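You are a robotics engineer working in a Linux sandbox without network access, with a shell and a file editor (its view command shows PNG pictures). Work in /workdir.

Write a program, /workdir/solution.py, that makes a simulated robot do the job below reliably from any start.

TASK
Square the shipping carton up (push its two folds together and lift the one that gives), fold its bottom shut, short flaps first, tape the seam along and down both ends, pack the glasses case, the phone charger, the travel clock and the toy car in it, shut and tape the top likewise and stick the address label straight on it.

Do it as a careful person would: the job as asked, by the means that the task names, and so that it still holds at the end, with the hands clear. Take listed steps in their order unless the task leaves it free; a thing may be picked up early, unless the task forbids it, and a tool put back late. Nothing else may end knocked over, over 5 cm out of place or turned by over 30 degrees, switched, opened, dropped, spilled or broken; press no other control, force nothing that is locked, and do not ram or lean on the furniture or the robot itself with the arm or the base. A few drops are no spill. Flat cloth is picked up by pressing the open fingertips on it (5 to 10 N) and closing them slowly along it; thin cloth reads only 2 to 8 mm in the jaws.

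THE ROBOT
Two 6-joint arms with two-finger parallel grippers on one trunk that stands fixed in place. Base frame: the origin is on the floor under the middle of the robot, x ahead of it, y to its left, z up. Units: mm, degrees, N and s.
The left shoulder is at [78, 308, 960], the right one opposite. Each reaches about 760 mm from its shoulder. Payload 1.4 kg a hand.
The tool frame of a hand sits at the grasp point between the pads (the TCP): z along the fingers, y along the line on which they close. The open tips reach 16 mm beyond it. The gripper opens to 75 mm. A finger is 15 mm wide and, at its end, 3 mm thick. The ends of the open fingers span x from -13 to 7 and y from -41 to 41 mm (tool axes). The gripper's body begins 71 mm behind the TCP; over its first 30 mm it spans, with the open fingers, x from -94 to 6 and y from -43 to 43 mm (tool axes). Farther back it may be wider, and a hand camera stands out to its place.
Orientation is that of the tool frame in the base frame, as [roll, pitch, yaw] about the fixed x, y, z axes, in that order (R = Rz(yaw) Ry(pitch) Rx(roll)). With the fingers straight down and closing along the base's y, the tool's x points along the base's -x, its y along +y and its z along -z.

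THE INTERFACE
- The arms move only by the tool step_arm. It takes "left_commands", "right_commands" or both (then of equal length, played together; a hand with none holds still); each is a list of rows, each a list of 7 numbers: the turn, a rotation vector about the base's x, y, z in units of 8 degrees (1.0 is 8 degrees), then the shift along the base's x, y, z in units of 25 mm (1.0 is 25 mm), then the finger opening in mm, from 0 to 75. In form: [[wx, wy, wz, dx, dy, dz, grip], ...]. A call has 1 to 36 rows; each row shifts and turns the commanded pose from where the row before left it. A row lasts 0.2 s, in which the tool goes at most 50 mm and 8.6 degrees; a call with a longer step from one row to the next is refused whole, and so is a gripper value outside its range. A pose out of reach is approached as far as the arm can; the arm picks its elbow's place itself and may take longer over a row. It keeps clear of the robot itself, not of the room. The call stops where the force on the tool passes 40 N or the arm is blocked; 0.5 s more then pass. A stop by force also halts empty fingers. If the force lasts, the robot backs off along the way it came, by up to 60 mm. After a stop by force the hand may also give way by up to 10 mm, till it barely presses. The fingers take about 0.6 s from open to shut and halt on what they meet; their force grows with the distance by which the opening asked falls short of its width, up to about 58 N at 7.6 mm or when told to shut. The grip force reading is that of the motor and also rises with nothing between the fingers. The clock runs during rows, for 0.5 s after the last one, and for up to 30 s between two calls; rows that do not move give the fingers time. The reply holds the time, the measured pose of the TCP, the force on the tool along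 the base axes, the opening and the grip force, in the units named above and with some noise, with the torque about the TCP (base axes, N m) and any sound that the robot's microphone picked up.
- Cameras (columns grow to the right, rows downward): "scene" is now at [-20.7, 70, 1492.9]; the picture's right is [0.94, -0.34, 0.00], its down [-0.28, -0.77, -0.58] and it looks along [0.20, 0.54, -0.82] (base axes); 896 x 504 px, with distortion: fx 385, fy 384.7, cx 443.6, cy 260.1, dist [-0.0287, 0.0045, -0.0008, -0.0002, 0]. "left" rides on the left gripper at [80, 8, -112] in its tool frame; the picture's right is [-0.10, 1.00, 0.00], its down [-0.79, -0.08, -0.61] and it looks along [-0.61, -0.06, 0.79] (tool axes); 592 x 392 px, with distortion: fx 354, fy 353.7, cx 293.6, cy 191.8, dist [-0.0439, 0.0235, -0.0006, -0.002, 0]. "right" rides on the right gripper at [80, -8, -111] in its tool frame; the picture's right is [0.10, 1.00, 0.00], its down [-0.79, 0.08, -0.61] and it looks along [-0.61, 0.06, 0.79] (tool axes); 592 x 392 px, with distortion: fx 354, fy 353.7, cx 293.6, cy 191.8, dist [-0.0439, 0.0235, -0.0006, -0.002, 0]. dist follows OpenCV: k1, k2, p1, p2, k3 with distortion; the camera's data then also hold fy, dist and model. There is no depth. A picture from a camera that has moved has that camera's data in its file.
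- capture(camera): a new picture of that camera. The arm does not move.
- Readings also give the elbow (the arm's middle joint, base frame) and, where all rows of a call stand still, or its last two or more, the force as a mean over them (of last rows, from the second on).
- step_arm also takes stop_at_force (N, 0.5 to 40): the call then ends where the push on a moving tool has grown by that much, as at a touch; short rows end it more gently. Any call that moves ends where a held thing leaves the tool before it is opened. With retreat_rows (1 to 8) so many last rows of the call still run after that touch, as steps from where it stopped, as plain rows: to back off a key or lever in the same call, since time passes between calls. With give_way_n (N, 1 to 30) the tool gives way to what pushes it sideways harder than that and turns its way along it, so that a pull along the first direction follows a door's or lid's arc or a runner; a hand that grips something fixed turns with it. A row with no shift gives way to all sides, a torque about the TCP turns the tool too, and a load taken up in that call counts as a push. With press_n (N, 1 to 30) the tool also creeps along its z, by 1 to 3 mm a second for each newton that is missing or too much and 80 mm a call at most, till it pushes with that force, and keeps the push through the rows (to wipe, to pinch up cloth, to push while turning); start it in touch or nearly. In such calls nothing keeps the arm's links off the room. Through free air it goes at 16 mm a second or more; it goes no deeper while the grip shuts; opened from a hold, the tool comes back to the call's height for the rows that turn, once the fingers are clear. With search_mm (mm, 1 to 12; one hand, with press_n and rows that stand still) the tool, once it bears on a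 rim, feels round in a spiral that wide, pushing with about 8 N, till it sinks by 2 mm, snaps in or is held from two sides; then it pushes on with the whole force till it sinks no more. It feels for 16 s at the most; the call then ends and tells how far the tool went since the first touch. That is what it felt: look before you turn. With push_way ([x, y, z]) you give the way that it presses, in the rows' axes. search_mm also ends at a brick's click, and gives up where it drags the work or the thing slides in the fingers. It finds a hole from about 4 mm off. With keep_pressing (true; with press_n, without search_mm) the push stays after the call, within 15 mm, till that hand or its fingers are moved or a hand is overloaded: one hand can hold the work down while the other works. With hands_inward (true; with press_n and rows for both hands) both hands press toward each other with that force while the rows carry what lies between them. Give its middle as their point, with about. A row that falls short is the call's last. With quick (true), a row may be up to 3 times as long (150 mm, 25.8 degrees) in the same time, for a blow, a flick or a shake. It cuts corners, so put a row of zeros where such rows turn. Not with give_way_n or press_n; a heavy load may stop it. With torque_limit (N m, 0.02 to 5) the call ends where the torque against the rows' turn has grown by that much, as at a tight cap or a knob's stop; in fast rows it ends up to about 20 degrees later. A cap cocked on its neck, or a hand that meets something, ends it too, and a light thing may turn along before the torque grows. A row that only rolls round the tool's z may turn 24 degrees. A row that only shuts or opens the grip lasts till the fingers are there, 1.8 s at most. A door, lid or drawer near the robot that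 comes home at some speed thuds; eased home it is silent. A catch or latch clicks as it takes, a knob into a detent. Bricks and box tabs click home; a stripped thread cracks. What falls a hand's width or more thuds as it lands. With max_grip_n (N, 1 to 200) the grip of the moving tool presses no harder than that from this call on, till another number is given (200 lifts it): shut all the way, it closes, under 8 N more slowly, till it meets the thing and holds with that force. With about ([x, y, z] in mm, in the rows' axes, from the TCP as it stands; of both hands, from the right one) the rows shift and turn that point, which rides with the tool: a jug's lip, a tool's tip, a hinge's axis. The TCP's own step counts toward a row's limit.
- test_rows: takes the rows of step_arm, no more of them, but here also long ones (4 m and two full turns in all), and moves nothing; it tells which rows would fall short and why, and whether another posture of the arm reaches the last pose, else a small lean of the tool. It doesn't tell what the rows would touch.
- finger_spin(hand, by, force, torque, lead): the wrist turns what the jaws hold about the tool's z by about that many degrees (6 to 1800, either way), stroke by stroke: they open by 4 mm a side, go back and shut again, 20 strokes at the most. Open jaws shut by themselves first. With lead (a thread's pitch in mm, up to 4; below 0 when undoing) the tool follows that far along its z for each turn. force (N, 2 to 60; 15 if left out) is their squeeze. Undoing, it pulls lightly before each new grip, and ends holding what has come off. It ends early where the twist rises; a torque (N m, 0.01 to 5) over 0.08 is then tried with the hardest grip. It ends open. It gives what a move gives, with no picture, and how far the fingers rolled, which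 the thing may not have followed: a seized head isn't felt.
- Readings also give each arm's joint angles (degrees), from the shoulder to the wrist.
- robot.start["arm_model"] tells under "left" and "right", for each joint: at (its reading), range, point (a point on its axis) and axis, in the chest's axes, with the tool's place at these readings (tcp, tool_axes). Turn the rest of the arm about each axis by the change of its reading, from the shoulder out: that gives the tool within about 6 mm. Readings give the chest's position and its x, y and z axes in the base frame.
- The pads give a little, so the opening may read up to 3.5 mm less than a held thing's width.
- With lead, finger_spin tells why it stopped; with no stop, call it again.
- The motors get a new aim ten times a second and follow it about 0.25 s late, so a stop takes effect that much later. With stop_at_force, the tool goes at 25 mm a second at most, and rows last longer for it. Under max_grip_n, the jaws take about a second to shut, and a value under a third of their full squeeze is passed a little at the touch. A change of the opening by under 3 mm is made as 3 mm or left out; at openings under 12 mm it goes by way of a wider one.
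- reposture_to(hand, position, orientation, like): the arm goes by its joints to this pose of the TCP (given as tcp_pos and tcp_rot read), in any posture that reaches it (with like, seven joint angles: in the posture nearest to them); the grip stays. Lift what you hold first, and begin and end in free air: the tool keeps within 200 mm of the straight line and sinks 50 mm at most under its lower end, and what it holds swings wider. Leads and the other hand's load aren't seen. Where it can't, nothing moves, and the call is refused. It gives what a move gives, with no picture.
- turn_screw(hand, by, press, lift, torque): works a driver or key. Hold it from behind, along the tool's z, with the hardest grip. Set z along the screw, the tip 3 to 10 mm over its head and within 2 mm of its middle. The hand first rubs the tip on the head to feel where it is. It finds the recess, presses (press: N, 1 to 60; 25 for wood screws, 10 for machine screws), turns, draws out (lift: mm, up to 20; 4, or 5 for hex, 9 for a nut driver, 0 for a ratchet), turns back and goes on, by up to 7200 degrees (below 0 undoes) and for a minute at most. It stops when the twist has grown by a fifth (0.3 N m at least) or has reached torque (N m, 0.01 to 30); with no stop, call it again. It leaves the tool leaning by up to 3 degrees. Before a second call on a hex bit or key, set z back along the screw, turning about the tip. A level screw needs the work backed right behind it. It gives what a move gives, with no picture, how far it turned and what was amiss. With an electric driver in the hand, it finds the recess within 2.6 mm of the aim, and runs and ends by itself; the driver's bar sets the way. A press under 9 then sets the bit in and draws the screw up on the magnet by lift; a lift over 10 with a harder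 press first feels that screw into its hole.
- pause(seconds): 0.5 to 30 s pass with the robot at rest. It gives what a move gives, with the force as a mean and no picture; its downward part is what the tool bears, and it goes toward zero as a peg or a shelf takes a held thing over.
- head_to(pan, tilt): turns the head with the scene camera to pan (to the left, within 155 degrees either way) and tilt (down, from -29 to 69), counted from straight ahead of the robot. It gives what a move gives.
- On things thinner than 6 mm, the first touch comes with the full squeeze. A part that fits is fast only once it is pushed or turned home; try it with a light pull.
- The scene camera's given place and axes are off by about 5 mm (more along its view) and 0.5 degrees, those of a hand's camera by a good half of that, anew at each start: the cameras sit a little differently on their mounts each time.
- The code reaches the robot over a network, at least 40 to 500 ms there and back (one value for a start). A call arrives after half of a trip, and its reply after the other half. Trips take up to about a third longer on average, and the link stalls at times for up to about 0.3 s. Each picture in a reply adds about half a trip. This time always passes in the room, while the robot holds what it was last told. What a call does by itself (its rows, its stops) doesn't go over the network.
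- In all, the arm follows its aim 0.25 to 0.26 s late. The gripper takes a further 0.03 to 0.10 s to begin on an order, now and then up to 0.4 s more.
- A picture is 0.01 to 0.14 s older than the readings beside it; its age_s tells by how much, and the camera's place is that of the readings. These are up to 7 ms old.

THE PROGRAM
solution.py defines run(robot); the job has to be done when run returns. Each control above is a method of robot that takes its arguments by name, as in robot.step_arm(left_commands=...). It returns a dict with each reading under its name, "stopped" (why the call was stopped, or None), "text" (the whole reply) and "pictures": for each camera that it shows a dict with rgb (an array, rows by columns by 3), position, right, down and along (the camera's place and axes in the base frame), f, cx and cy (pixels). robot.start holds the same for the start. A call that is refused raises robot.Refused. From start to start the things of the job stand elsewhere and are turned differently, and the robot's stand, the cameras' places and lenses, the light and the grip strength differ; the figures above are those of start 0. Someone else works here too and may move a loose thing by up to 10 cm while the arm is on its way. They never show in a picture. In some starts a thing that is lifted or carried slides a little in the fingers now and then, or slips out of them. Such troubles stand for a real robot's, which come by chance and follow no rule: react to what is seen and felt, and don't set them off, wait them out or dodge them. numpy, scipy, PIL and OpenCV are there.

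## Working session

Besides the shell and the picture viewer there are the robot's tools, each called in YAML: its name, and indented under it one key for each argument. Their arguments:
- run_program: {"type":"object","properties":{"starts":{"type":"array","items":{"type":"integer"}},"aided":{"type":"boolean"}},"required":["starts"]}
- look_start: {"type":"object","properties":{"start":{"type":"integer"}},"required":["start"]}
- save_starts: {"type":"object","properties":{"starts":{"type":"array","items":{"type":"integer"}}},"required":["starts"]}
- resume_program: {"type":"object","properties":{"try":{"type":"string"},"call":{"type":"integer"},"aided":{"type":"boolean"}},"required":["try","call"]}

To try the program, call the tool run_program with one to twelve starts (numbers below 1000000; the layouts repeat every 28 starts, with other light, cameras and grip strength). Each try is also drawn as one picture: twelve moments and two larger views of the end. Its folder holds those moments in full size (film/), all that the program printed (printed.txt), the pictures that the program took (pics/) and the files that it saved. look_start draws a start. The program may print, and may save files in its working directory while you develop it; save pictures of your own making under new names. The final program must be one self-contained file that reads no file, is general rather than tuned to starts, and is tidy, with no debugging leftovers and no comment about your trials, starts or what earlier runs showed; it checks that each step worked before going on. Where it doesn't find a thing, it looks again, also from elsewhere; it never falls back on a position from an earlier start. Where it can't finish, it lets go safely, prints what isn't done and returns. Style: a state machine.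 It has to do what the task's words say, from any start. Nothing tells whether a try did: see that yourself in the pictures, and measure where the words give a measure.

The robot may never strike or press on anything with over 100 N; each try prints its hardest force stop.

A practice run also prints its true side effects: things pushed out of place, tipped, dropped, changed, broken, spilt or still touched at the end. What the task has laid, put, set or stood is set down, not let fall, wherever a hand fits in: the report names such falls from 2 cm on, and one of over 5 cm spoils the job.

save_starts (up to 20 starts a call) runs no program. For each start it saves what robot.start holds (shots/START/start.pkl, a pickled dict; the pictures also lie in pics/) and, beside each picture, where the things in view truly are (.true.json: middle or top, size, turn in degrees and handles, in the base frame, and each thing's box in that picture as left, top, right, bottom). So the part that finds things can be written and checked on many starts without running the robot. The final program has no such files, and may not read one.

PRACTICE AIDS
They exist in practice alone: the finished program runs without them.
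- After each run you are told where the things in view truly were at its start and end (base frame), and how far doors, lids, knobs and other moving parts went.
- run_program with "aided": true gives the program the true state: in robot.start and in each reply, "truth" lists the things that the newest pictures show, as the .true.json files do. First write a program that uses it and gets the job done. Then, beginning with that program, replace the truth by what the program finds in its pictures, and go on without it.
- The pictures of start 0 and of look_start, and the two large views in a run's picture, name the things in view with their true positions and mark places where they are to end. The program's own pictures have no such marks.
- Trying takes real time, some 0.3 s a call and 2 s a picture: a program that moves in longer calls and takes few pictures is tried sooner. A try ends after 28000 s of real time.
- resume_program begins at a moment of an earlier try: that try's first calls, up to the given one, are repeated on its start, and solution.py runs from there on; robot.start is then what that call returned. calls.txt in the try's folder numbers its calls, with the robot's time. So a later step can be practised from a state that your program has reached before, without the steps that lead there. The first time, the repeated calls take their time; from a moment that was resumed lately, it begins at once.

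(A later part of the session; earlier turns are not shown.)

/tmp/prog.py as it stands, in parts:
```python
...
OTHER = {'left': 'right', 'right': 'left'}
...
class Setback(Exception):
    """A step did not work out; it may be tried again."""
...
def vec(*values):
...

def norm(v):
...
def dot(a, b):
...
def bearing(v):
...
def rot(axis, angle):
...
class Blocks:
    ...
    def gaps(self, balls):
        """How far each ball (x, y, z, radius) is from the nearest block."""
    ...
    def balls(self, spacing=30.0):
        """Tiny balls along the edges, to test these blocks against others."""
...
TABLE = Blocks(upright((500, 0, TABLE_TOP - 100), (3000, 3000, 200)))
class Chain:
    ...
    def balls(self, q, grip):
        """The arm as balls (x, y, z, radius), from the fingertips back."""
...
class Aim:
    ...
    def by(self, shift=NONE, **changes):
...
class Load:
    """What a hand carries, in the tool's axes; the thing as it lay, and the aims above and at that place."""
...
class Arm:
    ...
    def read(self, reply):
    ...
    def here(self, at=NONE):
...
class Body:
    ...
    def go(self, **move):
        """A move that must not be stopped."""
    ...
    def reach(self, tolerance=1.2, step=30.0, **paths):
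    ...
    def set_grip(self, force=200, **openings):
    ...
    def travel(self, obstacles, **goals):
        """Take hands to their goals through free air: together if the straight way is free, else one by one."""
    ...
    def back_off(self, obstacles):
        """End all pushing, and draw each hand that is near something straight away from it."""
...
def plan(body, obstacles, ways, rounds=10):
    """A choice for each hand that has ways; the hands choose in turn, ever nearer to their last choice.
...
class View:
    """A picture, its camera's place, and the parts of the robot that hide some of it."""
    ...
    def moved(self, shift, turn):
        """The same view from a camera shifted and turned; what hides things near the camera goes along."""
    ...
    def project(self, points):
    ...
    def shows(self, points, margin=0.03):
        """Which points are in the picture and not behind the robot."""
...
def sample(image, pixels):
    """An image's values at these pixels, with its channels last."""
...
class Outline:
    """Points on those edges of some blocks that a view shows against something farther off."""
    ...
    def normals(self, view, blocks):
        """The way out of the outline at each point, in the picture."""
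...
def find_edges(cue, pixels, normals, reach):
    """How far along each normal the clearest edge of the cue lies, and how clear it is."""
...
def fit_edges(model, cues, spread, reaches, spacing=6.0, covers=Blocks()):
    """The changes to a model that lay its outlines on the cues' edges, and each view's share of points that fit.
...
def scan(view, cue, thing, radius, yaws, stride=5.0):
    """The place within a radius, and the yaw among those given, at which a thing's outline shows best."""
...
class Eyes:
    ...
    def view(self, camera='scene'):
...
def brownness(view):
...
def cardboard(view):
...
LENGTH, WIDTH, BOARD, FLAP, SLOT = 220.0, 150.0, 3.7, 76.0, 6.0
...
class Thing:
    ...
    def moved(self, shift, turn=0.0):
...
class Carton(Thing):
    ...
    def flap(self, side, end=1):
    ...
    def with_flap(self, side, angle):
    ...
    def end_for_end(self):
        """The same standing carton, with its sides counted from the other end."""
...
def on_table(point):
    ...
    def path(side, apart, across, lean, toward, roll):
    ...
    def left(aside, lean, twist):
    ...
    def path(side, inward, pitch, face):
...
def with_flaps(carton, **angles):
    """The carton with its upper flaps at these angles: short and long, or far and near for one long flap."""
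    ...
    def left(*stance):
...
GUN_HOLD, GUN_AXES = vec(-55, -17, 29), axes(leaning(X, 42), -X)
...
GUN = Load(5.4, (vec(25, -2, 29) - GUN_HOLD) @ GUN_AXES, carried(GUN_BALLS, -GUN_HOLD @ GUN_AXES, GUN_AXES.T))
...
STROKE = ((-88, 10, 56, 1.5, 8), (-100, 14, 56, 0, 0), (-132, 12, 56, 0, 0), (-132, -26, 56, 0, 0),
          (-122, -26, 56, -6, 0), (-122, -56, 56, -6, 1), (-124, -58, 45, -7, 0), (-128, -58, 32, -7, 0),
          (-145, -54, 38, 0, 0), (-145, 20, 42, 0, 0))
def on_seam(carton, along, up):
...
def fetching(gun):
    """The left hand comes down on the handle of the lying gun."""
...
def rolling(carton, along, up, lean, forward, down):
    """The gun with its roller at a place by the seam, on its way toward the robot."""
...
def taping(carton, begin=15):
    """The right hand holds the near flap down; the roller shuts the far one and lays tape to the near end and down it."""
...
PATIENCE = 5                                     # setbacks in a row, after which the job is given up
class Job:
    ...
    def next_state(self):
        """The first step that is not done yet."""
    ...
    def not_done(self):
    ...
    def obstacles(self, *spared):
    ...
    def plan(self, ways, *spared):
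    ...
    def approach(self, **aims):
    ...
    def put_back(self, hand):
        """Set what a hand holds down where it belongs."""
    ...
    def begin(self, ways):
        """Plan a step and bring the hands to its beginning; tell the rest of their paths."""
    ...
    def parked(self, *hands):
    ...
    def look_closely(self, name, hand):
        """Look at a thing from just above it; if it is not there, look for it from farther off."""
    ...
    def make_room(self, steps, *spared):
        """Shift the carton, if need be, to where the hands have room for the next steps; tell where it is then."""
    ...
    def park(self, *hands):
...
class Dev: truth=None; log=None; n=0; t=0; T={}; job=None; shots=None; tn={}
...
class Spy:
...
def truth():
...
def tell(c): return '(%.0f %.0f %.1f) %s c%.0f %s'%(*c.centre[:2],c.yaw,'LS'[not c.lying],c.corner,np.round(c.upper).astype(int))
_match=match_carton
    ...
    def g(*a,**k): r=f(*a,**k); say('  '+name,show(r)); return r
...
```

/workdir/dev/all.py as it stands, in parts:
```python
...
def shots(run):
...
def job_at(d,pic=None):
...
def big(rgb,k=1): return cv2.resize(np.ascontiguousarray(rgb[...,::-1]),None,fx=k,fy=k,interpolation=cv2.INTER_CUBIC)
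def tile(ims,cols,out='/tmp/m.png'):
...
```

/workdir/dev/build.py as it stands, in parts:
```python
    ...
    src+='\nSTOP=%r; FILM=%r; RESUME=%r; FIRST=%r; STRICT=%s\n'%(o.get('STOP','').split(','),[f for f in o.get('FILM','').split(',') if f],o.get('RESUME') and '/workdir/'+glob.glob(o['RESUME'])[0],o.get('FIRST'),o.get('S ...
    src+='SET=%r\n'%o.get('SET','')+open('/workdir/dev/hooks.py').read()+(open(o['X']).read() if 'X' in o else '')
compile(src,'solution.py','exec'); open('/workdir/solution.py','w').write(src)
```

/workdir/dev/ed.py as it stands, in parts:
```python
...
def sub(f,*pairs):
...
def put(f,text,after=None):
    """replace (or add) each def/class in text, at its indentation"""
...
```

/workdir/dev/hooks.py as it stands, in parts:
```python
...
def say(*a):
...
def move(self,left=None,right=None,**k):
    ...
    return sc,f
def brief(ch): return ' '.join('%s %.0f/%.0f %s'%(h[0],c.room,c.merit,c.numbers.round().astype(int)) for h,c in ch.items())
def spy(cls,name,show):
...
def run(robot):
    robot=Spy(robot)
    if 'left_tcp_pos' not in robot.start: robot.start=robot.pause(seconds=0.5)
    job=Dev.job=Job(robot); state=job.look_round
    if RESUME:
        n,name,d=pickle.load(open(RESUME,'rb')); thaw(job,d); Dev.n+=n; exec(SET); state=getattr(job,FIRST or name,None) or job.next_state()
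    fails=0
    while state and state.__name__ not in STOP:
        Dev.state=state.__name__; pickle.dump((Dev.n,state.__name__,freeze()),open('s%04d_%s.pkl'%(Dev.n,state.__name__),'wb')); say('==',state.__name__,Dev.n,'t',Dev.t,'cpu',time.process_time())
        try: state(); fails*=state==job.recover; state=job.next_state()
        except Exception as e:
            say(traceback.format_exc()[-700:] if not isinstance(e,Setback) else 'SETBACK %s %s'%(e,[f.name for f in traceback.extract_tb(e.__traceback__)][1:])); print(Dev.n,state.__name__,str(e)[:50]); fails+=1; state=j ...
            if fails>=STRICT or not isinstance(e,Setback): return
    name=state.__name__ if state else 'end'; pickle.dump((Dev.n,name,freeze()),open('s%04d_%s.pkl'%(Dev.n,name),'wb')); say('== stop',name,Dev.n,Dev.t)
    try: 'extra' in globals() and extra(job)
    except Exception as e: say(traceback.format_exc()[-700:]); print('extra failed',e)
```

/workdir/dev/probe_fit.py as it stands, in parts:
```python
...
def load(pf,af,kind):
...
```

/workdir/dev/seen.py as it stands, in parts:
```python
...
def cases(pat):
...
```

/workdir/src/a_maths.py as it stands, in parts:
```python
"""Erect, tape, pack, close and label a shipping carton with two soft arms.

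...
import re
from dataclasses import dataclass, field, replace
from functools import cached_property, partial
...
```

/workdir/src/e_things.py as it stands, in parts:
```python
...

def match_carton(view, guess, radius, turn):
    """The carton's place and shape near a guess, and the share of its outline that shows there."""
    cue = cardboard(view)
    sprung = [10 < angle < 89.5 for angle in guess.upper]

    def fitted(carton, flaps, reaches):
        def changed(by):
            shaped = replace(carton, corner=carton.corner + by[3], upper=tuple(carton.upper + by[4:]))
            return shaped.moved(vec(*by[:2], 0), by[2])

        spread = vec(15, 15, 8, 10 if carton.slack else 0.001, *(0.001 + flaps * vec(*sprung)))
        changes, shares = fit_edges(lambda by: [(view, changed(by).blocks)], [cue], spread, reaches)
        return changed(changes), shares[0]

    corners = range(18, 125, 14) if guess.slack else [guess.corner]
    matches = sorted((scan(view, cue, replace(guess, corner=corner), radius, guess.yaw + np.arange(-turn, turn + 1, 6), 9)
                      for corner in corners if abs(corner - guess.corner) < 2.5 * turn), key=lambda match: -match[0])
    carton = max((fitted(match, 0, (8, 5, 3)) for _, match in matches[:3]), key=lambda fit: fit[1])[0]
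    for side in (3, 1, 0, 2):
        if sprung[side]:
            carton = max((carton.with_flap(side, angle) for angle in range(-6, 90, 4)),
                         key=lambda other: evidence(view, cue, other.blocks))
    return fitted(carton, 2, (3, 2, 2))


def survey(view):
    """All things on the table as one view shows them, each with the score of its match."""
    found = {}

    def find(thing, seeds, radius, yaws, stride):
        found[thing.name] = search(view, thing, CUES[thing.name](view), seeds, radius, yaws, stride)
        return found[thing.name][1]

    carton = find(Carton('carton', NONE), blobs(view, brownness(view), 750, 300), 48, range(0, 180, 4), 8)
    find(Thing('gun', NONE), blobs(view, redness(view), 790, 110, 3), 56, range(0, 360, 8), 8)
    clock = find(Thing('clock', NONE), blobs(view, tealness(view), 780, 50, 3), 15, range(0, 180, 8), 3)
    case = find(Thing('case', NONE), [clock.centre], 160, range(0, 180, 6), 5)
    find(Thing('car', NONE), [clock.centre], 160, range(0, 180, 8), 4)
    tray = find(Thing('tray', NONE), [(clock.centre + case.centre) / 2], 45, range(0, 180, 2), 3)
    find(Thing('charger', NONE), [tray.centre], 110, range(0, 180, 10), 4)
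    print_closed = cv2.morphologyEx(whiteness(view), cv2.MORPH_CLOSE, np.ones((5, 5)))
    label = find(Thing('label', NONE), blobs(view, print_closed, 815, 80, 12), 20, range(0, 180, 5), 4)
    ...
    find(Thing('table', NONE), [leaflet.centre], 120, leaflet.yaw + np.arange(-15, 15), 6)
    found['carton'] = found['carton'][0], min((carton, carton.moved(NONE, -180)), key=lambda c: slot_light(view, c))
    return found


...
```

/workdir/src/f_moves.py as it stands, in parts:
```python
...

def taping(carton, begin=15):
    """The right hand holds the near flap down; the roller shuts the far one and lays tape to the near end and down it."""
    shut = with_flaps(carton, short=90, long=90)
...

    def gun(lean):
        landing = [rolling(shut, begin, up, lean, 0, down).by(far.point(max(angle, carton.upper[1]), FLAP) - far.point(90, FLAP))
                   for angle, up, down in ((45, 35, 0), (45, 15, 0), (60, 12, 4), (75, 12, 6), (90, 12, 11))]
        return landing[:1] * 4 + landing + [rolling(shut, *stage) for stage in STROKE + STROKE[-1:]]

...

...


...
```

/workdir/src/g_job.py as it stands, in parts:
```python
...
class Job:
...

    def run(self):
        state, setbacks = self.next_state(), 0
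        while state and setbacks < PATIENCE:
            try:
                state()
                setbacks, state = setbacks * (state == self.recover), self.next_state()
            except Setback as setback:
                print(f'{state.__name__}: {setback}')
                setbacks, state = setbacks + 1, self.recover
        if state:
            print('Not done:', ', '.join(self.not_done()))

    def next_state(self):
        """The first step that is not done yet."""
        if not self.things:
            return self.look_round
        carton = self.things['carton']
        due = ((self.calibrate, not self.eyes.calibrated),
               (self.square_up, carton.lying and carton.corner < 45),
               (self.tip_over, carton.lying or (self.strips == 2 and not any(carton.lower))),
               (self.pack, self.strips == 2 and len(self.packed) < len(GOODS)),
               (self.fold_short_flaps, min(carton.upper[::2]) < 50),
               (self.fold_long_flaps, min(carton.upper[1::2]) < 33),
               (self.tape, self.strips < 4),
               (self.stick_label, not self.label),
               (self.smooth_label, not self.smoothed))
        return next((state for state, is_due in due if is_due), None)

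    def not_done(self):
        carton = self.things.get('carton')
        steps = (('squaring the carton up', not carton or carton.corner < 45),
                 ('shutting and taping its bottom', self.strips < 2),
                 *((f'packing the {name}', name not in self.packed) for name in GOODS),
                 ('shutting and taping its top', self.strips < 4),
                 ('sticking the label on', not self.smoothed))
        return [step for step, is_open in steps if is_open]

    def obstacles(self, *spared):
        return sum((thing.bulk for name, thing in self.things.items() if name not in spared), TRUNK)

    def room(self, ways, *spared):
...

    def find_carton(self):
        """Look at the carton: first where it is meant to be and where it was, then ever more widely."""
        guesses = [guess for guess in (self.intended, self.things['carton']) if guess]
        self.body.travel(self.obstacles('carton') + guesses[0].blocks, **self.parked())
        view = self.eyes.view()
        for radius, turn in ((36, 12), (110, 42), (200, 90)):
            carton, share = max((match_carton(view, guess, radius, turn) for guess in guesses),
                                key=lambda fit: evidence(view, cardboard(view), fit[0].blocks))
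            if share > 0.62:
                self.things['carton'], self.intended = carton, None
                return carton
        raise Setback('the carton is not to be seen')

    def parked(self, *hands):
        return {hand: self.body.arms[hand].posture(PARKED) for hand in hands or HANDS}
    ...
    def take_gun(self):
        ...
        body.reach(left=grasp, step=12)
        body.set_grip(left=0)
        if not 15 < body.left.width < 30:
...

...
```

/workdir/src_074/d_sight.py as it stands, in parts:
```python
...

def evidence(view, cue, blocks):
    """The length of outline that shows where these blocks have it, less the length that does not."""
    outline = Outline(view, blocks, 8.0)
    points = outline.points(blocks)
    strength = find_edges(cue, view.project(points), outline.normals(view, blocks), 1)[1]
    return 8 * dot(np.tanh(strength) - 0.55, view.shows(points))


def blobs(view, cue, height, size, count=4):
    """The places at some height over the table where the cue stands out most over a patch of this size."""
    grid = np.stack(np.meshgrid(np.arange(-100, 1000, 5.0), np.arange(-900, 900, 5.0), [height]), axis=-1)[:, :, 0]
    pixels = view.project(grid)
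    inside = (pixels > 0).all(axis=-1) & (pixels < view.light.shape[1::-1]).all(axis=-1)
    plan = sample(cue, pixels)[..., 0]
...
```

View /tmp/m.png

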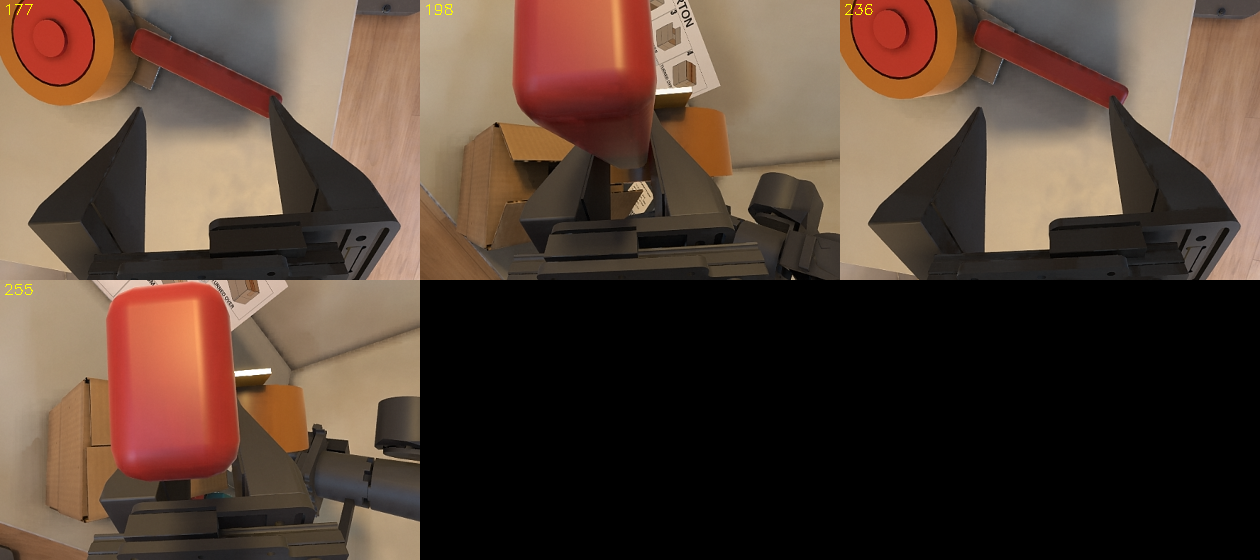

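```bash
cd /workdir && cat > /tmp/a.py <<'E'
exec(open('/workdir/dev/all.py').read())
for run in sorted(glob.glob('/workdir/runs/074_*')):
    for e in shots(run):
        a=e[3]['arms']['left']
        if a.load.weight!=5.4: continue
        T={t['name']:t for t in e[4]}; t=T.get('red tape gun')
        if not t: continue
        R=a.here().R@GUN_AXES.T
        print(run[-2:],e[0],e[1],'model tilt %.1f yaw %.1f pitch %.1f'%(np.degrees(np.arccos(R[2,2])),bearing(R[:,0]),np.degrees(np.arcsin(R[2,0]))),{k:v for k,v in t.items() if k not in('name','box','size')})
E
python3 /tmp/a.py | cut -c1-220; cat > /tmp/b.py <<'E'
exec(open('/workdir/dev/seen.py').read())
ims=[]
for run,n in (('074_start17',201),('074_start20',214),('074_start20',224),('074_start20',269),('074_start25',264),('074_start20',279)):
    e=[e for e in shots('/workdir/runs/'+run) if e[0]>=n][0]; j=job_at(e[3],e[2]); c=j.intended or j.things['carton']; v=j.eyes.view()
    x,y=v.project(c.flap(0 if n==224 else 2).hinge-Z*30).astype(int); ims.append(big(e[2]['rgb'][y-36:y+36,x-42:x+42],5))
tile(ims,3)
E
python3 /tmp/b.py
```

```text
17 185 scene model tilt 89.7 yaw -47.8 pitch -42.0 {'centre': [479.0, 32.0, 1137.0], 'yaw': -49.0, 'tilt': 90, 'foot_top_z': [987.0, 1286.0], 'handles': [[426.0, 93.0, 1187.0]]}
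17 186 left model tilt 89.7 yaw -47.8 pitch -42.0 {'centre': [479.0, 32.0, 1137.0], 'yaw': -49.0, 'tilt': 90, 'foot_top_z': [987.0, 1286.0], 'handles': [[426.0, 93.0, 1187.0]]}
17 197 scene model tilt 0.1 yaw -3.2 pitch 0.1 {'centre': [521.0, 273.0, 828.0], 'yaw': -4.0, 'tilt': 1, 'foot_top_z': [797.0, 858.0], 'handles': [[426.0, 263.0, 829.0]]}
20 197 scene model tilt 89.9 yaw -45.3 pitch -41.8 {'centre': [429.0, -33.0, 1143.0], 'yaw': -45.0, 'tilt': 90, 'foot_top_z': [993.0, 1293.0], 'handles': [[372.0, 24.0, 1194.0]]}
20 198 left model tilt 89.9 yaw -45.3 pitch -41.8 {'centre': [429.0, -33.0, 1143.0], 'yaw': -45.0, 'tilt': 90, 'foot_top_z': [993.0, 1293.0], 'handles': [[372.0, 24.0, 1194.0]]}
20 210 scene model tilt 0.2 yaw -30.3 pitch 0.1 {'centre': [604.0, 334.0, 828.0], 'yaw': -30.0, 'tilt': 1, 'foot_top_z': [797.0, 859.0], 'handles': [[514.0, 365.0, 828.0]]}
20 254 scene model tilt 90.1 yaw -68.4 pitch -42.1 {'centre': [474.0, -40.0, 1082.0], 'yaw': -60.0, 'tilt': 94, 'foot_top_z': [930.0, 1234.0], 'handles': [[435.0, 31.0, 1133.0]]}
20 255 left model tilt 90.1 yaw -68.4 pitch -42.1 {'centre': [474.0, -40.0, 1082.0], 'yaw': -60.0, 'tilt': 94, 'foot_top_z': [930.0, 1234.0], 'handles': [[435.0, 31.0, 1133.0]]}
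20 265 scene model tilt 0.5 yaw -30.5 pitch 0.3 {'centre': [607.0, 327.0, 822.0], 'yaw': -30.0, 'tilt': 6, 'foot_top_z': [775.0, 869.0], 'handles': [[518.0, 360.0, 832.0]]}
25 246 scene model tilt 90.1 yaw -66.0 pitch -41.3 {'centre': [402.0, -12.0, 1145.0], 'yaw': -67.0, 'tilt': 89, 'foot_top_z': [995.0, 1294.0], 'handles': [[371.0, 63.0, 1194.0]]}
25 247 left model tilt 90.1 yaw -66.0 pitch -41.3 {'centre': [402.0, -12.0, 1145.0], 'yaw': -67.0, 'tilt': 89, 'foot_top_z': [995.0, 1294.0], 'handles': [[371.0, 63.0, 1194.0]]}
25 260 scene model tilt 0.4 yaw 5.3 pitch 0.0 {'centre': [520.0, 291.0, 829.0], 'yaw': 5.0, 'tilt': 1, 'foot_top_z': [799.0, 859.0], 'handles': [[428.0, 266.0, 830.0]]}
```

View /tmp/m.png

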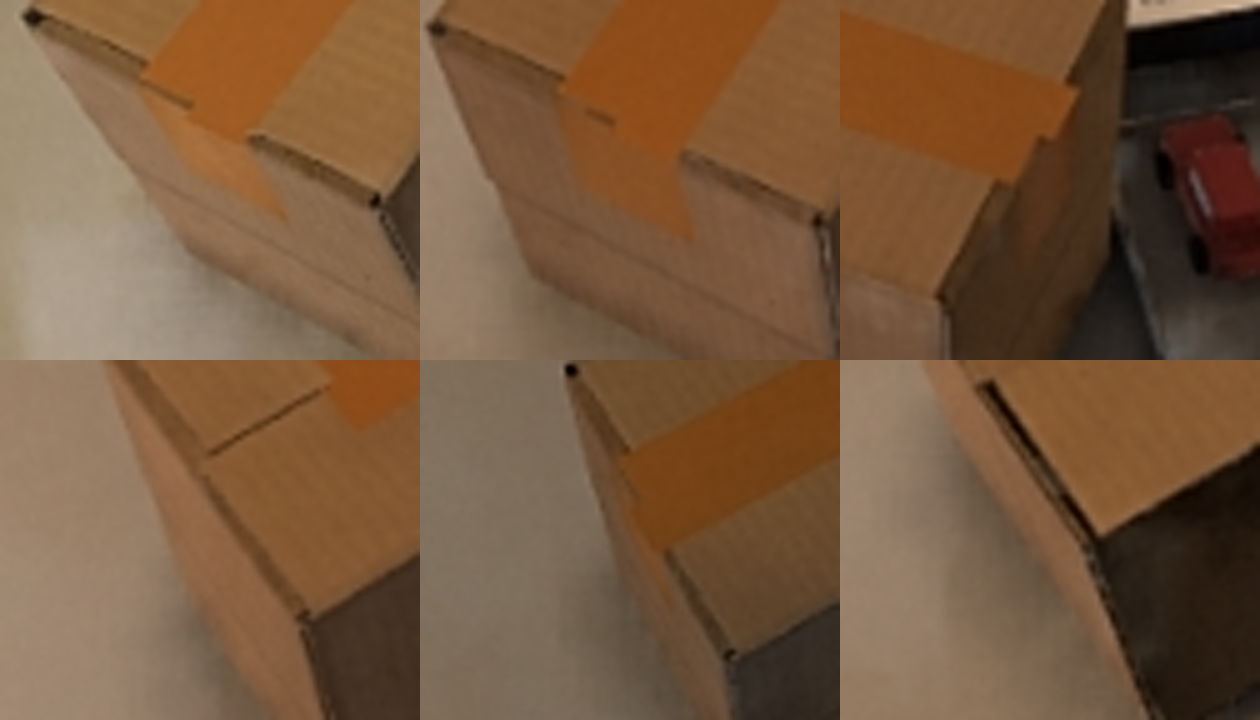

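```bash
cd /workdir; cat > /tmp/e.py <<'E'
import sys; sys.path.insert(0,'/workdir/dev')
from ed import *
put('sight','''
def evidence(view, cue, blocks):
    """The length of outline that shows where these blocks have it, less the length that does not.

    Edges that lie on each other in the picture count once.
    """
    outline = Outline(view, blocks, 8.0)
    points = outline.points(blocks)
    pixels = view.project(points)
    strength = find_edges(cue, pixels, outline.normals(view, blocks), 1.5)[1]
    crowding = np.exp(-(norm(pixels - pixels[:, None]) / 6) ** 2).sum(axis=1)
    return 16 * dot((np.tanh(strength) - 0.55) / crowding, view.shows(points))
''')
put('things','''
def match_carton(view, guess, radius, turn):
    """The carton's place and shape near a guess, and the share of its outline that shows there."""
    cue = cardboard(view)
    sprung = [10 < angle < 89.5 for angle in guess.upper]

    def fitted(carton, flaps, reaches):
        def changed(by):
            shaped = replace(carton, corner=carton.corner + by[3], upper=tuple(carton.upper + by[4:8]))
            return shaped.moved(vec(*by[:2], 0), by[2])

        def model(by):
            bent = changed(by)
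            frame, bent = bent.frame, replace(bent, lower=tuple(carton.lower + by[8:]))
            bent.frame = frame
            return [(view, bent.blocks)]

        on_flaps = not carton.lying and not any(carton.lower)
        spread = vec(15, 15, 8, 10 * carton.slack, *flaps * vec(*sprung), *[flaps * on_flaps] * 4) + 0.001
        changes, shares = fit_edges(model, [cue], spread, reaches)
        return changed(changes), shares[0]

    corners = [corner for corner in range(18, 125, 14) if abs(corner - guess.corner) < 2.5 * turn]
    yaws = guess.yaw + np.arange(-turn, turn + 1, 6)
    matches = sorted((scan(view, cue, replace(guess, corner=corner), radius, yaws, 9)
                      for corner in (corners if guess.slack else [guess.corner])), key=lambda match: -match[0])
    carton = max((fitted(match, 0, (8, 5, 3)) for _, match in matches[:3]), key=lambda fit: fit[1])[0]
    for side in (3, 1, 0, 2):
        if sprung[side]:
            carton = max((carton.with_flap(side, angle) for angle in range(-6, 90, 4)),
                         key=lambda other: evidence(view, cue, other.blocks) - abs(other.upper[side] - guess.upper[side]) / 8)
    return fitted(carton, 3, (4, 3, 2))
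''')
put('job','''
    def find_carton(self):
        """Look at the carton: first where it is meant to be and where it was, then ever more widely."""
        guesses, fits = [guess for guess in (self.intended, self.things['carton']) if guess], []
        self.body.travel(self.obstacles('carton') + guesses[0].blocks, **self.parked())
        view = self.eyes.view()
        for radius, turn, enough in ((36, 12, 0.75), (110, 42, 0.55), (200, 90, 0.5)):
            fits += [match_carton(view, guess, radius, turn) for guess in guesses]
            carton, share = max(fits, key=lambda fit: evidence(view, cardboard(view), fit[0].blocks))
            if share > enough:
                self.things['carton'], self.intended = carton, None
                return carton
        raise Setback('the carton is not to be seen')
''')
E
python3 /tmp/e.py; cat > dev/v3.py <<'E'
exec(open('/workdir/dev/seen.py').read())
for run,e in cases(sys.argv[1]):
    j=job_at(e[3],e[2]); v=j.eyes.view(); G=[g for g in (j.intended,j.things['carton']) if g]
    if G[0].corner<10 or e[6]=='recover' and len(sys.argv)<3: continue
    F=[_match(v,g,36,12) for g in G]; E=[evidence(v,cardboard(v),f[0].blocks) for f in F]
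    Dev.n+=1
    for t in e[4] or []: n=t['name'].replace('shipping carton','C'); Dev.T[n]=t; Dev.tn[n]=Dev.n
    if F[0][1]>.8 and E[0]>E[-1]+40 and max(G[0].upper) in (0,90): continue
    print(run[-2:],e[0],e[6][:6],tell(F[0][0]),*['%.2f/%.0f'%(f[1],x) for f,x in zip(F,E)],truth().split(' C=')[0])
E
python3 dev/v3.py '074_*'
```

```text
17 100 tip_ov (503 13 -77.1) S c81 [0 0 0 0] 0.88/316 0.43/-33 
17 106 fold_s (501 9 -76.3) S c89 [0 0 0 0] 0.87/287 0.87/287 
17 125 fold_s (501 6 -78.8) S c90 [85  0 82  0] 0.79/224 0.66/68 
17 135 fold_l (501 -12 -44.3) S c90 [82  0 82  0] 0.75/353 0.32/-105 
17 167 fold_l (497 -13 -47.5) S c90 [84 44 79 46] 0.85/180 0.45/-99 
17 201 tape (499 -20 -50.6) S c90 [90 90 90 90] 0.81/69 0.64/84 
19 104 square (456 228 -59.3) L c82 [0 0 0 0] 0.30/-152 0.94/223 
19 155 square (453 262 -69.1) L c69 [0 0 0 0] 0.27/-146 0.97/227 
19 202 square (416 248 -70.5) L c57 [0 0 0 0] 0.30/-163 0.89/219 
20 98 square (565 47 -104.3) L c84 [0 0 0 0] 0.76/313 0.24/-176 
20 107 tip_ov (558 50 -110.8) S c86 [0 0 0 0] 0.91/297 0.45/-26 
20 114 fold_s (547 55 -101.2) S c91 [0 0 0 0] 0.82/266 0.82/265 
20 135 fold_s (548 57 -103.8) S c90 [65  0 88  0] 0.85/283 0.65/147 
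20 145 fold_l (473 -96 -44.4) S c90 [85  0 84  0] 0.80/364 0.16/-256 
20 174 fold_l (472 -96 -45.0) S c90 [86 44 85 50] 0.84/328 0.41/-119 fbf=45
20 214 tape (473 -96 -44.9) S c90 [90 90 90 90] 0.81/194 0.81/196 
20 224 tape (511 -101 -132.9) S c90 [90 90 90 90] 0.90/180 0.45/-82 
20 233 tape (507 -99 -66.0) S c90 [90 90 90 90] 0.75/155 0.41/-52 
20 269 tape (514 -99 -70.7) S c90 [90 90 90 90] 0.73/105 0.73/106 
20 279 tip_ov (524 -96 -73.2) L c90 [0 0 0 0] 0.60/271 0.79/107 
21 100 tip_ov (435 203 -41.1) L c47 [0 0 0 0] 0.92/204 0.32/-163 
21 120 fold_s (402 154 -57.6) S c71 [0 0 0 0] 0.84/286 0.85/287 
23 105 tip_ov (473 -102 -126.0) S c73 [0 0 0 0] 0.77/257 0.30/-39 
23 115 fold_s (448 -109 -116.2) S c87 [0 0 0 0] 0.80/203 0.81/212 
23 136 fold_s (448 -109 -119.0) S c90 [75  0 81  0] 0.84/174 0.68/133 rbf=81
23 160 fold_s (450 -109 -118.7) S c90 [74  0 84  0] 0.83/178 0.82/180 rbf=84
23 184 fold_s (454 -108 -119.5) S c90 [73  0 87  0] 0.85/175 0.78/180 rbf=85
25 101 square (529 -26 -110.3) L c66 [0 0 0 0] 0.94/237 0.33/-108 
25 110 tip_ov (516 -41 -112.3) S c79 [0 0 0 0] 0.83/267 0.54/17 
25 118 fold_s (514 -41 -110.3) S c87 [0 0 0 0] 0.87/210 0.87/210 
25 136 fold_s (517 -36 -112.5) S c90 [69  0 83  0] 0.88/174 0.61/67 
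25 146 fold_l (469 -46 -42.8) S c90 [82  0 80  0] 0.77/294 0.43/18 
25 182 fold_l (463 -40 -43.3) S c90 [83 11 57 49] 0.74/221 0.48/-4 fbf=48
25 216 fold_l (439 -68 -41.9) S c90 [85 44 85 53] 0.92/285 0.92/285 fbf=49
25 226 tape (407 -68 -66.0) S c90 [85 38 82 41] 0.69/165 0.71/164 fbf=43
25 264 tape (401 -73 -67.1) S c90 [90 90 90 90] 0.63/86 0.63/84 
```

```bash
cd /workdir && cat > /tmp/e.py <<'E'
import sys; sys.path.insert(0,'/workdir/dev')
from ed import *
put('things','''
def tape_shows(view, points, across):
    """At which points the card has a deeper colour than on either side; points out of sight are left out."""
    patches = points[:, None] + across * vec(-44, -38, 38, 44, -12, -6, 6, 12)[:, None]
    tints = sample(brownness(view), view.project(patches))[..., 0]
    deeper = np.median(tints[:, 4:], axis=1) - np.median(tints[:, :4], axis=1)
    return deeper[view.shows(points, 0.1)]

def handle_end(view):
    """The row at which the left camera shows the end of the held gun's handle to narrow, and that end's width."""
    count, parts, sizes, _ = cv2.connectedComponentsWithStats((view.light[..., 0] - view.light[..., 1] > 0.5).astype(np.uint8))
    return
''',after='slot_light')
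E
python3 /tmp/e.py; cat > /tmp/a.py <<'E'
exec(open('/workdir/dev/seen.py').read())
for run,e in cases('074_*'):
    j=job_at(e[3],e[2]); v=j.eyes.view(); g=j.intended
    if not g or min(g.upper)<90 or e[6]!='tape': continue
    c=_match(v,g,36,12)[0]; print(run[-2:],e[0],tape_shows(v,on_seam(c,np.arange(-100,101,20)[:,None],0),c.R[:,1]),tape_shows(v,on_seam(c,-113.7,np.arange(-15,-70,-10)[:,None]),c.R[:,1]))
ims=[]
for run in sorted(glob.glob('/workdir/runs/074_*')):
    for e in shots(run):
        if e[3]['arms']['left'].load.weight!=5.4 or e[1]!='left': continue
        v=View(e[2],np.zeros((0,4))); L=v.light; t=L[...,0]+L[...,2]-2*L[...,1]
        ims.append(np.vstack([big(e[2]['rgb'],.5),big(np.dstack([np.clip(t*200,0,255).astype(np.uint8)]*3),.5)]))
tile(ims,4)
E
python3 /tmp/a.py
```

```text
17 201 [ 1.9  1.8  1.8  1.8  1.7  1.9  1.  -0.1 -0.1 -0.1 -0.1] [1.4 1.3 1.3 1.1 0.6 0.2]
20 214 [ 2.   2.   1.9  2.   2.   2.   0.7 -0.1 -0.  -0.  -0. ] [1.6 1.6 1.6 1.5 1.  0.2]
20 224 [-0.1 -0.1 -0.1 -0.   0.8  2.   2.   2.   2.   2.   2.1] [ 0.   0.  -0.   0.   0.1  0.2]
20 233 [-0.1 -0.1 -0.  -0.   0.8  2.   1.9  2.   2.   2.   2. ] [0.  0.1 0.1 0.  0.  0. ]
20 269 [-0.  -0.   0.   2.   2.   1.9  2.   1.9  2.   1.9  1.9] [0.1 0.1 0.1 0.2 0.2 0.2]
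25 264 [ 2.1  2.2  2.1  2.1  2.1  2.1  1.3 -0.1 -0.1 -0.1 -0.1] [1.  0.8 0.6 0.5 0.4 0.3]
```

View /tmp/m.png

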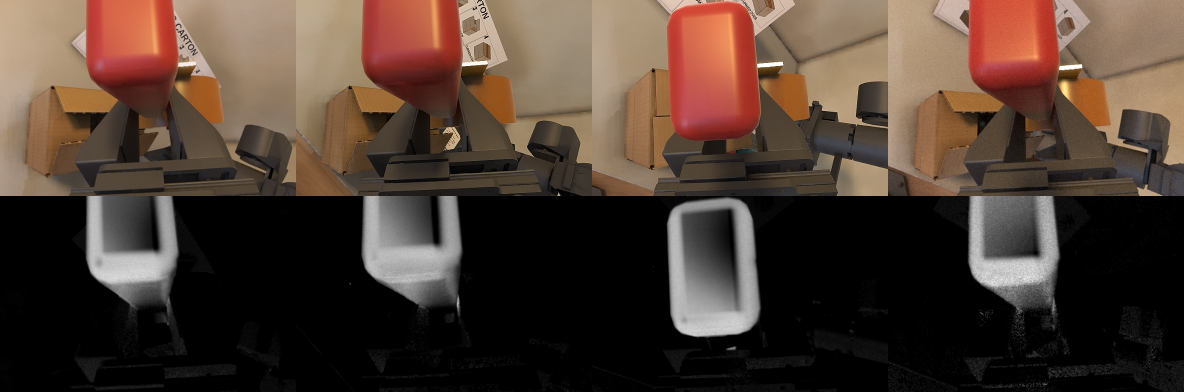

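```bash
cd /workdir && cat > /tmp/e.py <<'E'
import sys; sys.path.insert(0,'/workdir/dev')
from ed import *
put('things','''
def tape_shows(view, points, across):
    """At which points the card has the tape's deeper colour, against the card on either side."""
    patches = points[:, None] + across * vec(-44, -38, 38, 44, -12, -6, 6, 12)[:, None]
    tints = sample(brownness(view), view.project(patches))[..., 0]
    return np.median(tints[:, 4:], axis=1) - np.median(tints[:, :4], axis=1) > 0.4

def handle_end(view):
    """How far the gun's handle stands up in the jaws, in degrees, by where the hand's camera shows its corner."""
    crimson = cv2.GaussianBlur(view.light @ vec(1, -2, 1), (0, 0), 3) > 0.5
    _, parts, sizes, _ = cv2.connectedComponentsWithStats(crimson.astype(np.uint8))
    if sizes[1:, cv2.CC_STAT_AREA].max(initial=0) < 4000:
        raise Setback('the tape gun is not in the hand')
    rows, columns = np.nonzero(parts == 1 + sizes[1:, cv2.CC_STAT_AREA].argmax())
    return rows[np.argsort(2 * columns - rows)[:200]].mean() / (0.059 * view.K[1, 1])
''')
sub('moves','def taping(carton, begin=15):','def taping(carton, droop=0.0):',
'rolling(shut, begin, up,','rolling(shut, 15, up,',
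'''        return landing[:1] * 4 + landing + [rolling(shut, *stage) for stage in STROKE + STROKE[-1:]]''',
'''        aims = landing[:1] * 4 + landing + [rolling(shut, *stage) for stage in STROKE + STROKE[-1:]]
        return [aim.by(R=aim.R @ rot(Y, -droop), at=rot(Y, droop) @ aim.at) for aim in aims]''')
put('job','''
    def run(self):
        state, in_a_row = self.next_state(), 0
        while state:
            if in_a_row >= PATIENCE or self.setbacks >= 5 * PATIENCE:
                return self.give_up()
            try:
                state()
                in_a_row, state = in_a_row * (state == self.recover), self.next_state()
            except (Setback, self.robot.Refused) as setback:
                print(f'{state.__name__}: {setback}')
                in_a_row, state, self.setbacks = in_a_row + 1, self.recover, self.setbacks + 1

    def take_gun(self):
        """Pick the tape gun up; tell how its handle sits in the jaws."""
        body = self.body
        self.look_closely('gun', 'left')
        above, grasp = self.plan(fetching(self.things['gun']), 'gun')['left'].aims
        way_back = self.plan(fetching(self.gun_rest), 'gun')['left'].aims
        self.approach(left=above)
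        self.eyes.view('left')
        body.reach(left=grasp, step=12)
        body.set_grip(left=0)
        if not 15 < body.left.width < 30:
            raise Setback('the hand has missed the tape gun')
        seat = handle_end(self.eyes.view('left'))
        del self.things['gun']
        body.left.load = replace(GUN, thing=self.gun_rest, way_back=way_back)
        body.go(left=above.by(grip=0), step=8)
        return seat

    def tape(self):
        carton, body = self.make_room([taping]), self.body
        seat = self.take_gun()
        self.begin(taping(carton))
        droop = handle_end(self.eyes.view('left')) - seat
        if not -3 < droop < 8:
            raise Setback('the tape gun has slid in the fingers')
        gun, holder = (choice.aims for choice in self.plan(taping(carton, droop)).values())
        self.intended = with_flaps(carton, short=90, long=90)
        body.go(right=holder[1:5], step=6)
        body.reach(left=gun[5], step=8)
        body.go(left=gun[6:], right=holder[6:], step=6, turn=3)
        self.park('right')
        self.put_back('left')
        carton = self.find_carton()
        if min(carton.upper[1::2]) < 78:
            raise Setback('the tape does not hold the flaps')
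        carton, view = with_flaps(carton, short=90, long=90), self.eyes.view()
        self.things['carton'] = carton
        on_top = tape_shows(view, on_seam(carton, np.arange(-95, 6, 10)[:, None], 0), carton.R[:, 1])
        on_end = tape_shows(view, on_seam(carton, -LENGTH / 2 - BOARD, np.arange(-35, -14, 5)[:, None]), carton.R[:, 1])
        if not on_top.all() or on_end.mean() < 0.5:
            raise Setback('the tape has not stuck all the way')
        self.strips += 1
        if self.strips % 2:
            self.things['carton'] = carton.end_for_end()

    def recover(self):
        """Get the hands free and clear, and see how things stand."""
        for hand, arm in self.body.arms.items():
            if arm.load.weight and arm.width < 8:
                self.things[arm.load.thing.name] = replace(arm.load.thing, centre=on_table(arm.here().point))
                arm.load = Load()
            if not arm.load.thing and arm.width > arm.grip + 1:
                self.body.move(**{hand: arm.here().by(grip=min(75, arm.width + 25))})
        self.body.back_off(self.obstacles())
        for hand, arm in self.body.arms.items():
            if arm.load.thing:
                self.park(OTHER[hand])
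                self.put_back(hand)
        if self.things:
            self.find_carton()

    def give_up(self):
        with suppress(Setback, self.robot.Refused):
            self.recover()
        for hand, arm in self.body.arms.items():
            if arm.load.thing:
                self.body.set_down(hand)
        self.body.back_off(self.obstacles())
        print('Not done:', ', '.join(self.not_done()))
''')
put('arms','''
    def set_down(self, hand):
        """Lower what a hand holds till it rests on something, and let go."""
        arm = self.arms[hand]
        height = TABLE.gaps(arm.balls(arm.q)).min()
        self.move(step=5, stop_at_force=8, **{hand: arm.here().by(Z * -height)})
        arm.load = Load()
        self.set_grip(**{hand: 75})
''',after='set_grip')
sub('maths','from dataclasses','from contextlib import suppress\nfrom dataclasses')
sub('/workdir/dev/hooks.py','fails+=1; state=job.recover','fails+=1; job.setbacks+=1; state=job.recover',
"def brief(ch)","_he=handle_end\ndef handle_end(v): r=_he(v); say('  handle',float(r)); return r\n_ts=tape_shows\ndef tape_shows(*a): r=_ts(*a); say('  tape',''.join('.#'[int(x)] for x in r)); return r\ndef brief(ch)")
E
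python3 /tmp/e.py; cat >> dev/mock_eyes.py <<'E'
handle_end=lambda v:0
tape_shows=lambda v,p,a:np.ones(len(p),bool)
E
cat > /tmp/a.py <<'E'
exec(open('/workdir/dev/seen.py').read())
for run in sorted(glob.glob('/workdir/runs/074_*')):
    for e in shots(run):
        if e[3]['arms']['left'].load.weight==5.4 and e[1]=='left': handle_end(View(e[2],np.zeros((0,4))))
E
python3 /tmp/a.py; python3 dev/build.py STRICT=3 && (nohup python3 dev/mock.py 1,2,3,4,5,6,7,8,9,10,11,12,13 > /tmp/m1.txt 2>&1 & nohup python3 dev/mock.py 15,22,23,14,16,17,18,19,20,21,24,25,27 > /tmp/m2.txt 2>&1 &) ; sleep 560; cat /tmp/m1.txt /tmp/m2.txt | cut -c1-700
```

```text
  handle 7.1
  handle 6.8
  handle 12.2
  handle 7.4
  NOWAY [ -5. -30.  80.  50.  90.   0.] 82@38 [ 71.  35. 128. -20. 155.  64.] 10@26 [ -5. -30.  80.  50.  90.  -0.] [ -8.  56.  77.  63.  23. -84.]
1 |su 13 |to 25 |fsf >(437 -44 -62) 25 22 |flf 22 |t 25 25 25 25 25 |t >(524 -20 -34) 15 >(524 -20 -34) 25 25 25 25 22 22 |to >(502 -33 -64) 25 25 |to 25 |p 25 20 |p 25 >(516 -58 -35) 25 12 |p 25 12 |p 25 19 |fsf >(457 -70 -50) 25 22 |flf 25 |t 25 25 25 25 25 |t >(524 -16 -29) 10 >(524 -16 -29) 25 25 25 25 25 25 |sl 25 20 |sl 24 sim 999 cpu 255
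  NOWAY [ -5. -30.  80.  50.  90.   0.] 82@38 [ 67.  30. 135. -18. 155.  66.] 12@1 [ -5. -30.  80.  50.  90.   0.] [ -0.  42. 107.   8.  24. -47.]
  NOWAY [ 74.  53.  83.  47. 158. 111.] 14@0 [ -5. -30.  80.  50.  90.   0.] 82@38 [ -7.  63.  65.  67.  22. -95.] [ 74.  53.  83.  47. 158. 111.]
  NOWAY [ 74.  53.  83.  47. 158. 111.] 14@0 [ -5. -30.  80.  50.  90.   0.] 82@38 [ -5. -30.  80.  50.  90.   0.] [ 74.  53.  83.  47. 158. 111.]
  NOWAY [ 74.  73.  44.  58. 164.  -6.] 19@0 [ -5. -30.  80.  50.  90.   0.] 82@38 [22. 33. 77. 55. 84. 48.] [ 74.  73.  44.  58. 164.  -6.]
2 |su 17 |to 25 |fsf >(443 0 -57) 25 22 |flf 23 |t 25 25 25 25 25 |t >(487 16 -37) 16 >(487 16 -37) 25 25 25 25 25 25 |to >(482 32 -61) 25 25 |to 25 |p 25 12 |p 25 >(453 -49 -5) 25 25 |p 25 20 |p 25 16 |fsf >(463 -13 -51) 25 22 |flf 25 |t 25 25 25 20 20 |t >(494 100 -26) 16 >(494 100 -26) 25 25 25 25 25 25 |sl 24 20 |sl 25 sim 981 cpu 232
15 |su >(468 179 -74) SETBACK the hands cannot shift the carton ['square_up', 'make_room', '_s', 'shift_carton'] sim 4 cpu 15
22 |su >(448 -125 -84) 25 16 |to 24 |fsf 22 |flf >(421 -57 -59) 25 24 |t 25 25 25 25 25 |t >(442 -54 -45) 12 >(442 -54 -45) 25 25 25 25 22 22 |to >(444 -56 -69) 25 25 |to 25 |p 25 15 |p 25 17 |p 25 >(427 -85 -16) 25 19 |p 25 24 |fsf >(434 -69 -48) 25 22 |flf 25 |t 25 25 25 25 25 |t >(406 -148 -78) 25 >(406 -148 -78) 25 25 25 25 21 21 |sl 25 15 |sl 25 sim 964 cpu 286
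23 |su 17 |to 25 |fsf 14 |flf >(422 -35 -60) 18 24 |t 25 25 25 25 25 |t >(487 16 -37) 11 >(487 16 -37) 25 25 25 25 25 25 |to >(496 -3 -68) 25 25 |to 25 |p 25 13 |p 25 >(467 -86 -24) 25 18 |p 25 17 |p 25 19 |fsf >(437 -126 -57) 25 22 |flf 25 |t 25 25 25 25 25 |t >(506 -61 -34) 21 >(506 -61 -34) 25 25 25 25 25 25 |sl 25 15 |sl 25 sim 967 cpu 255
```

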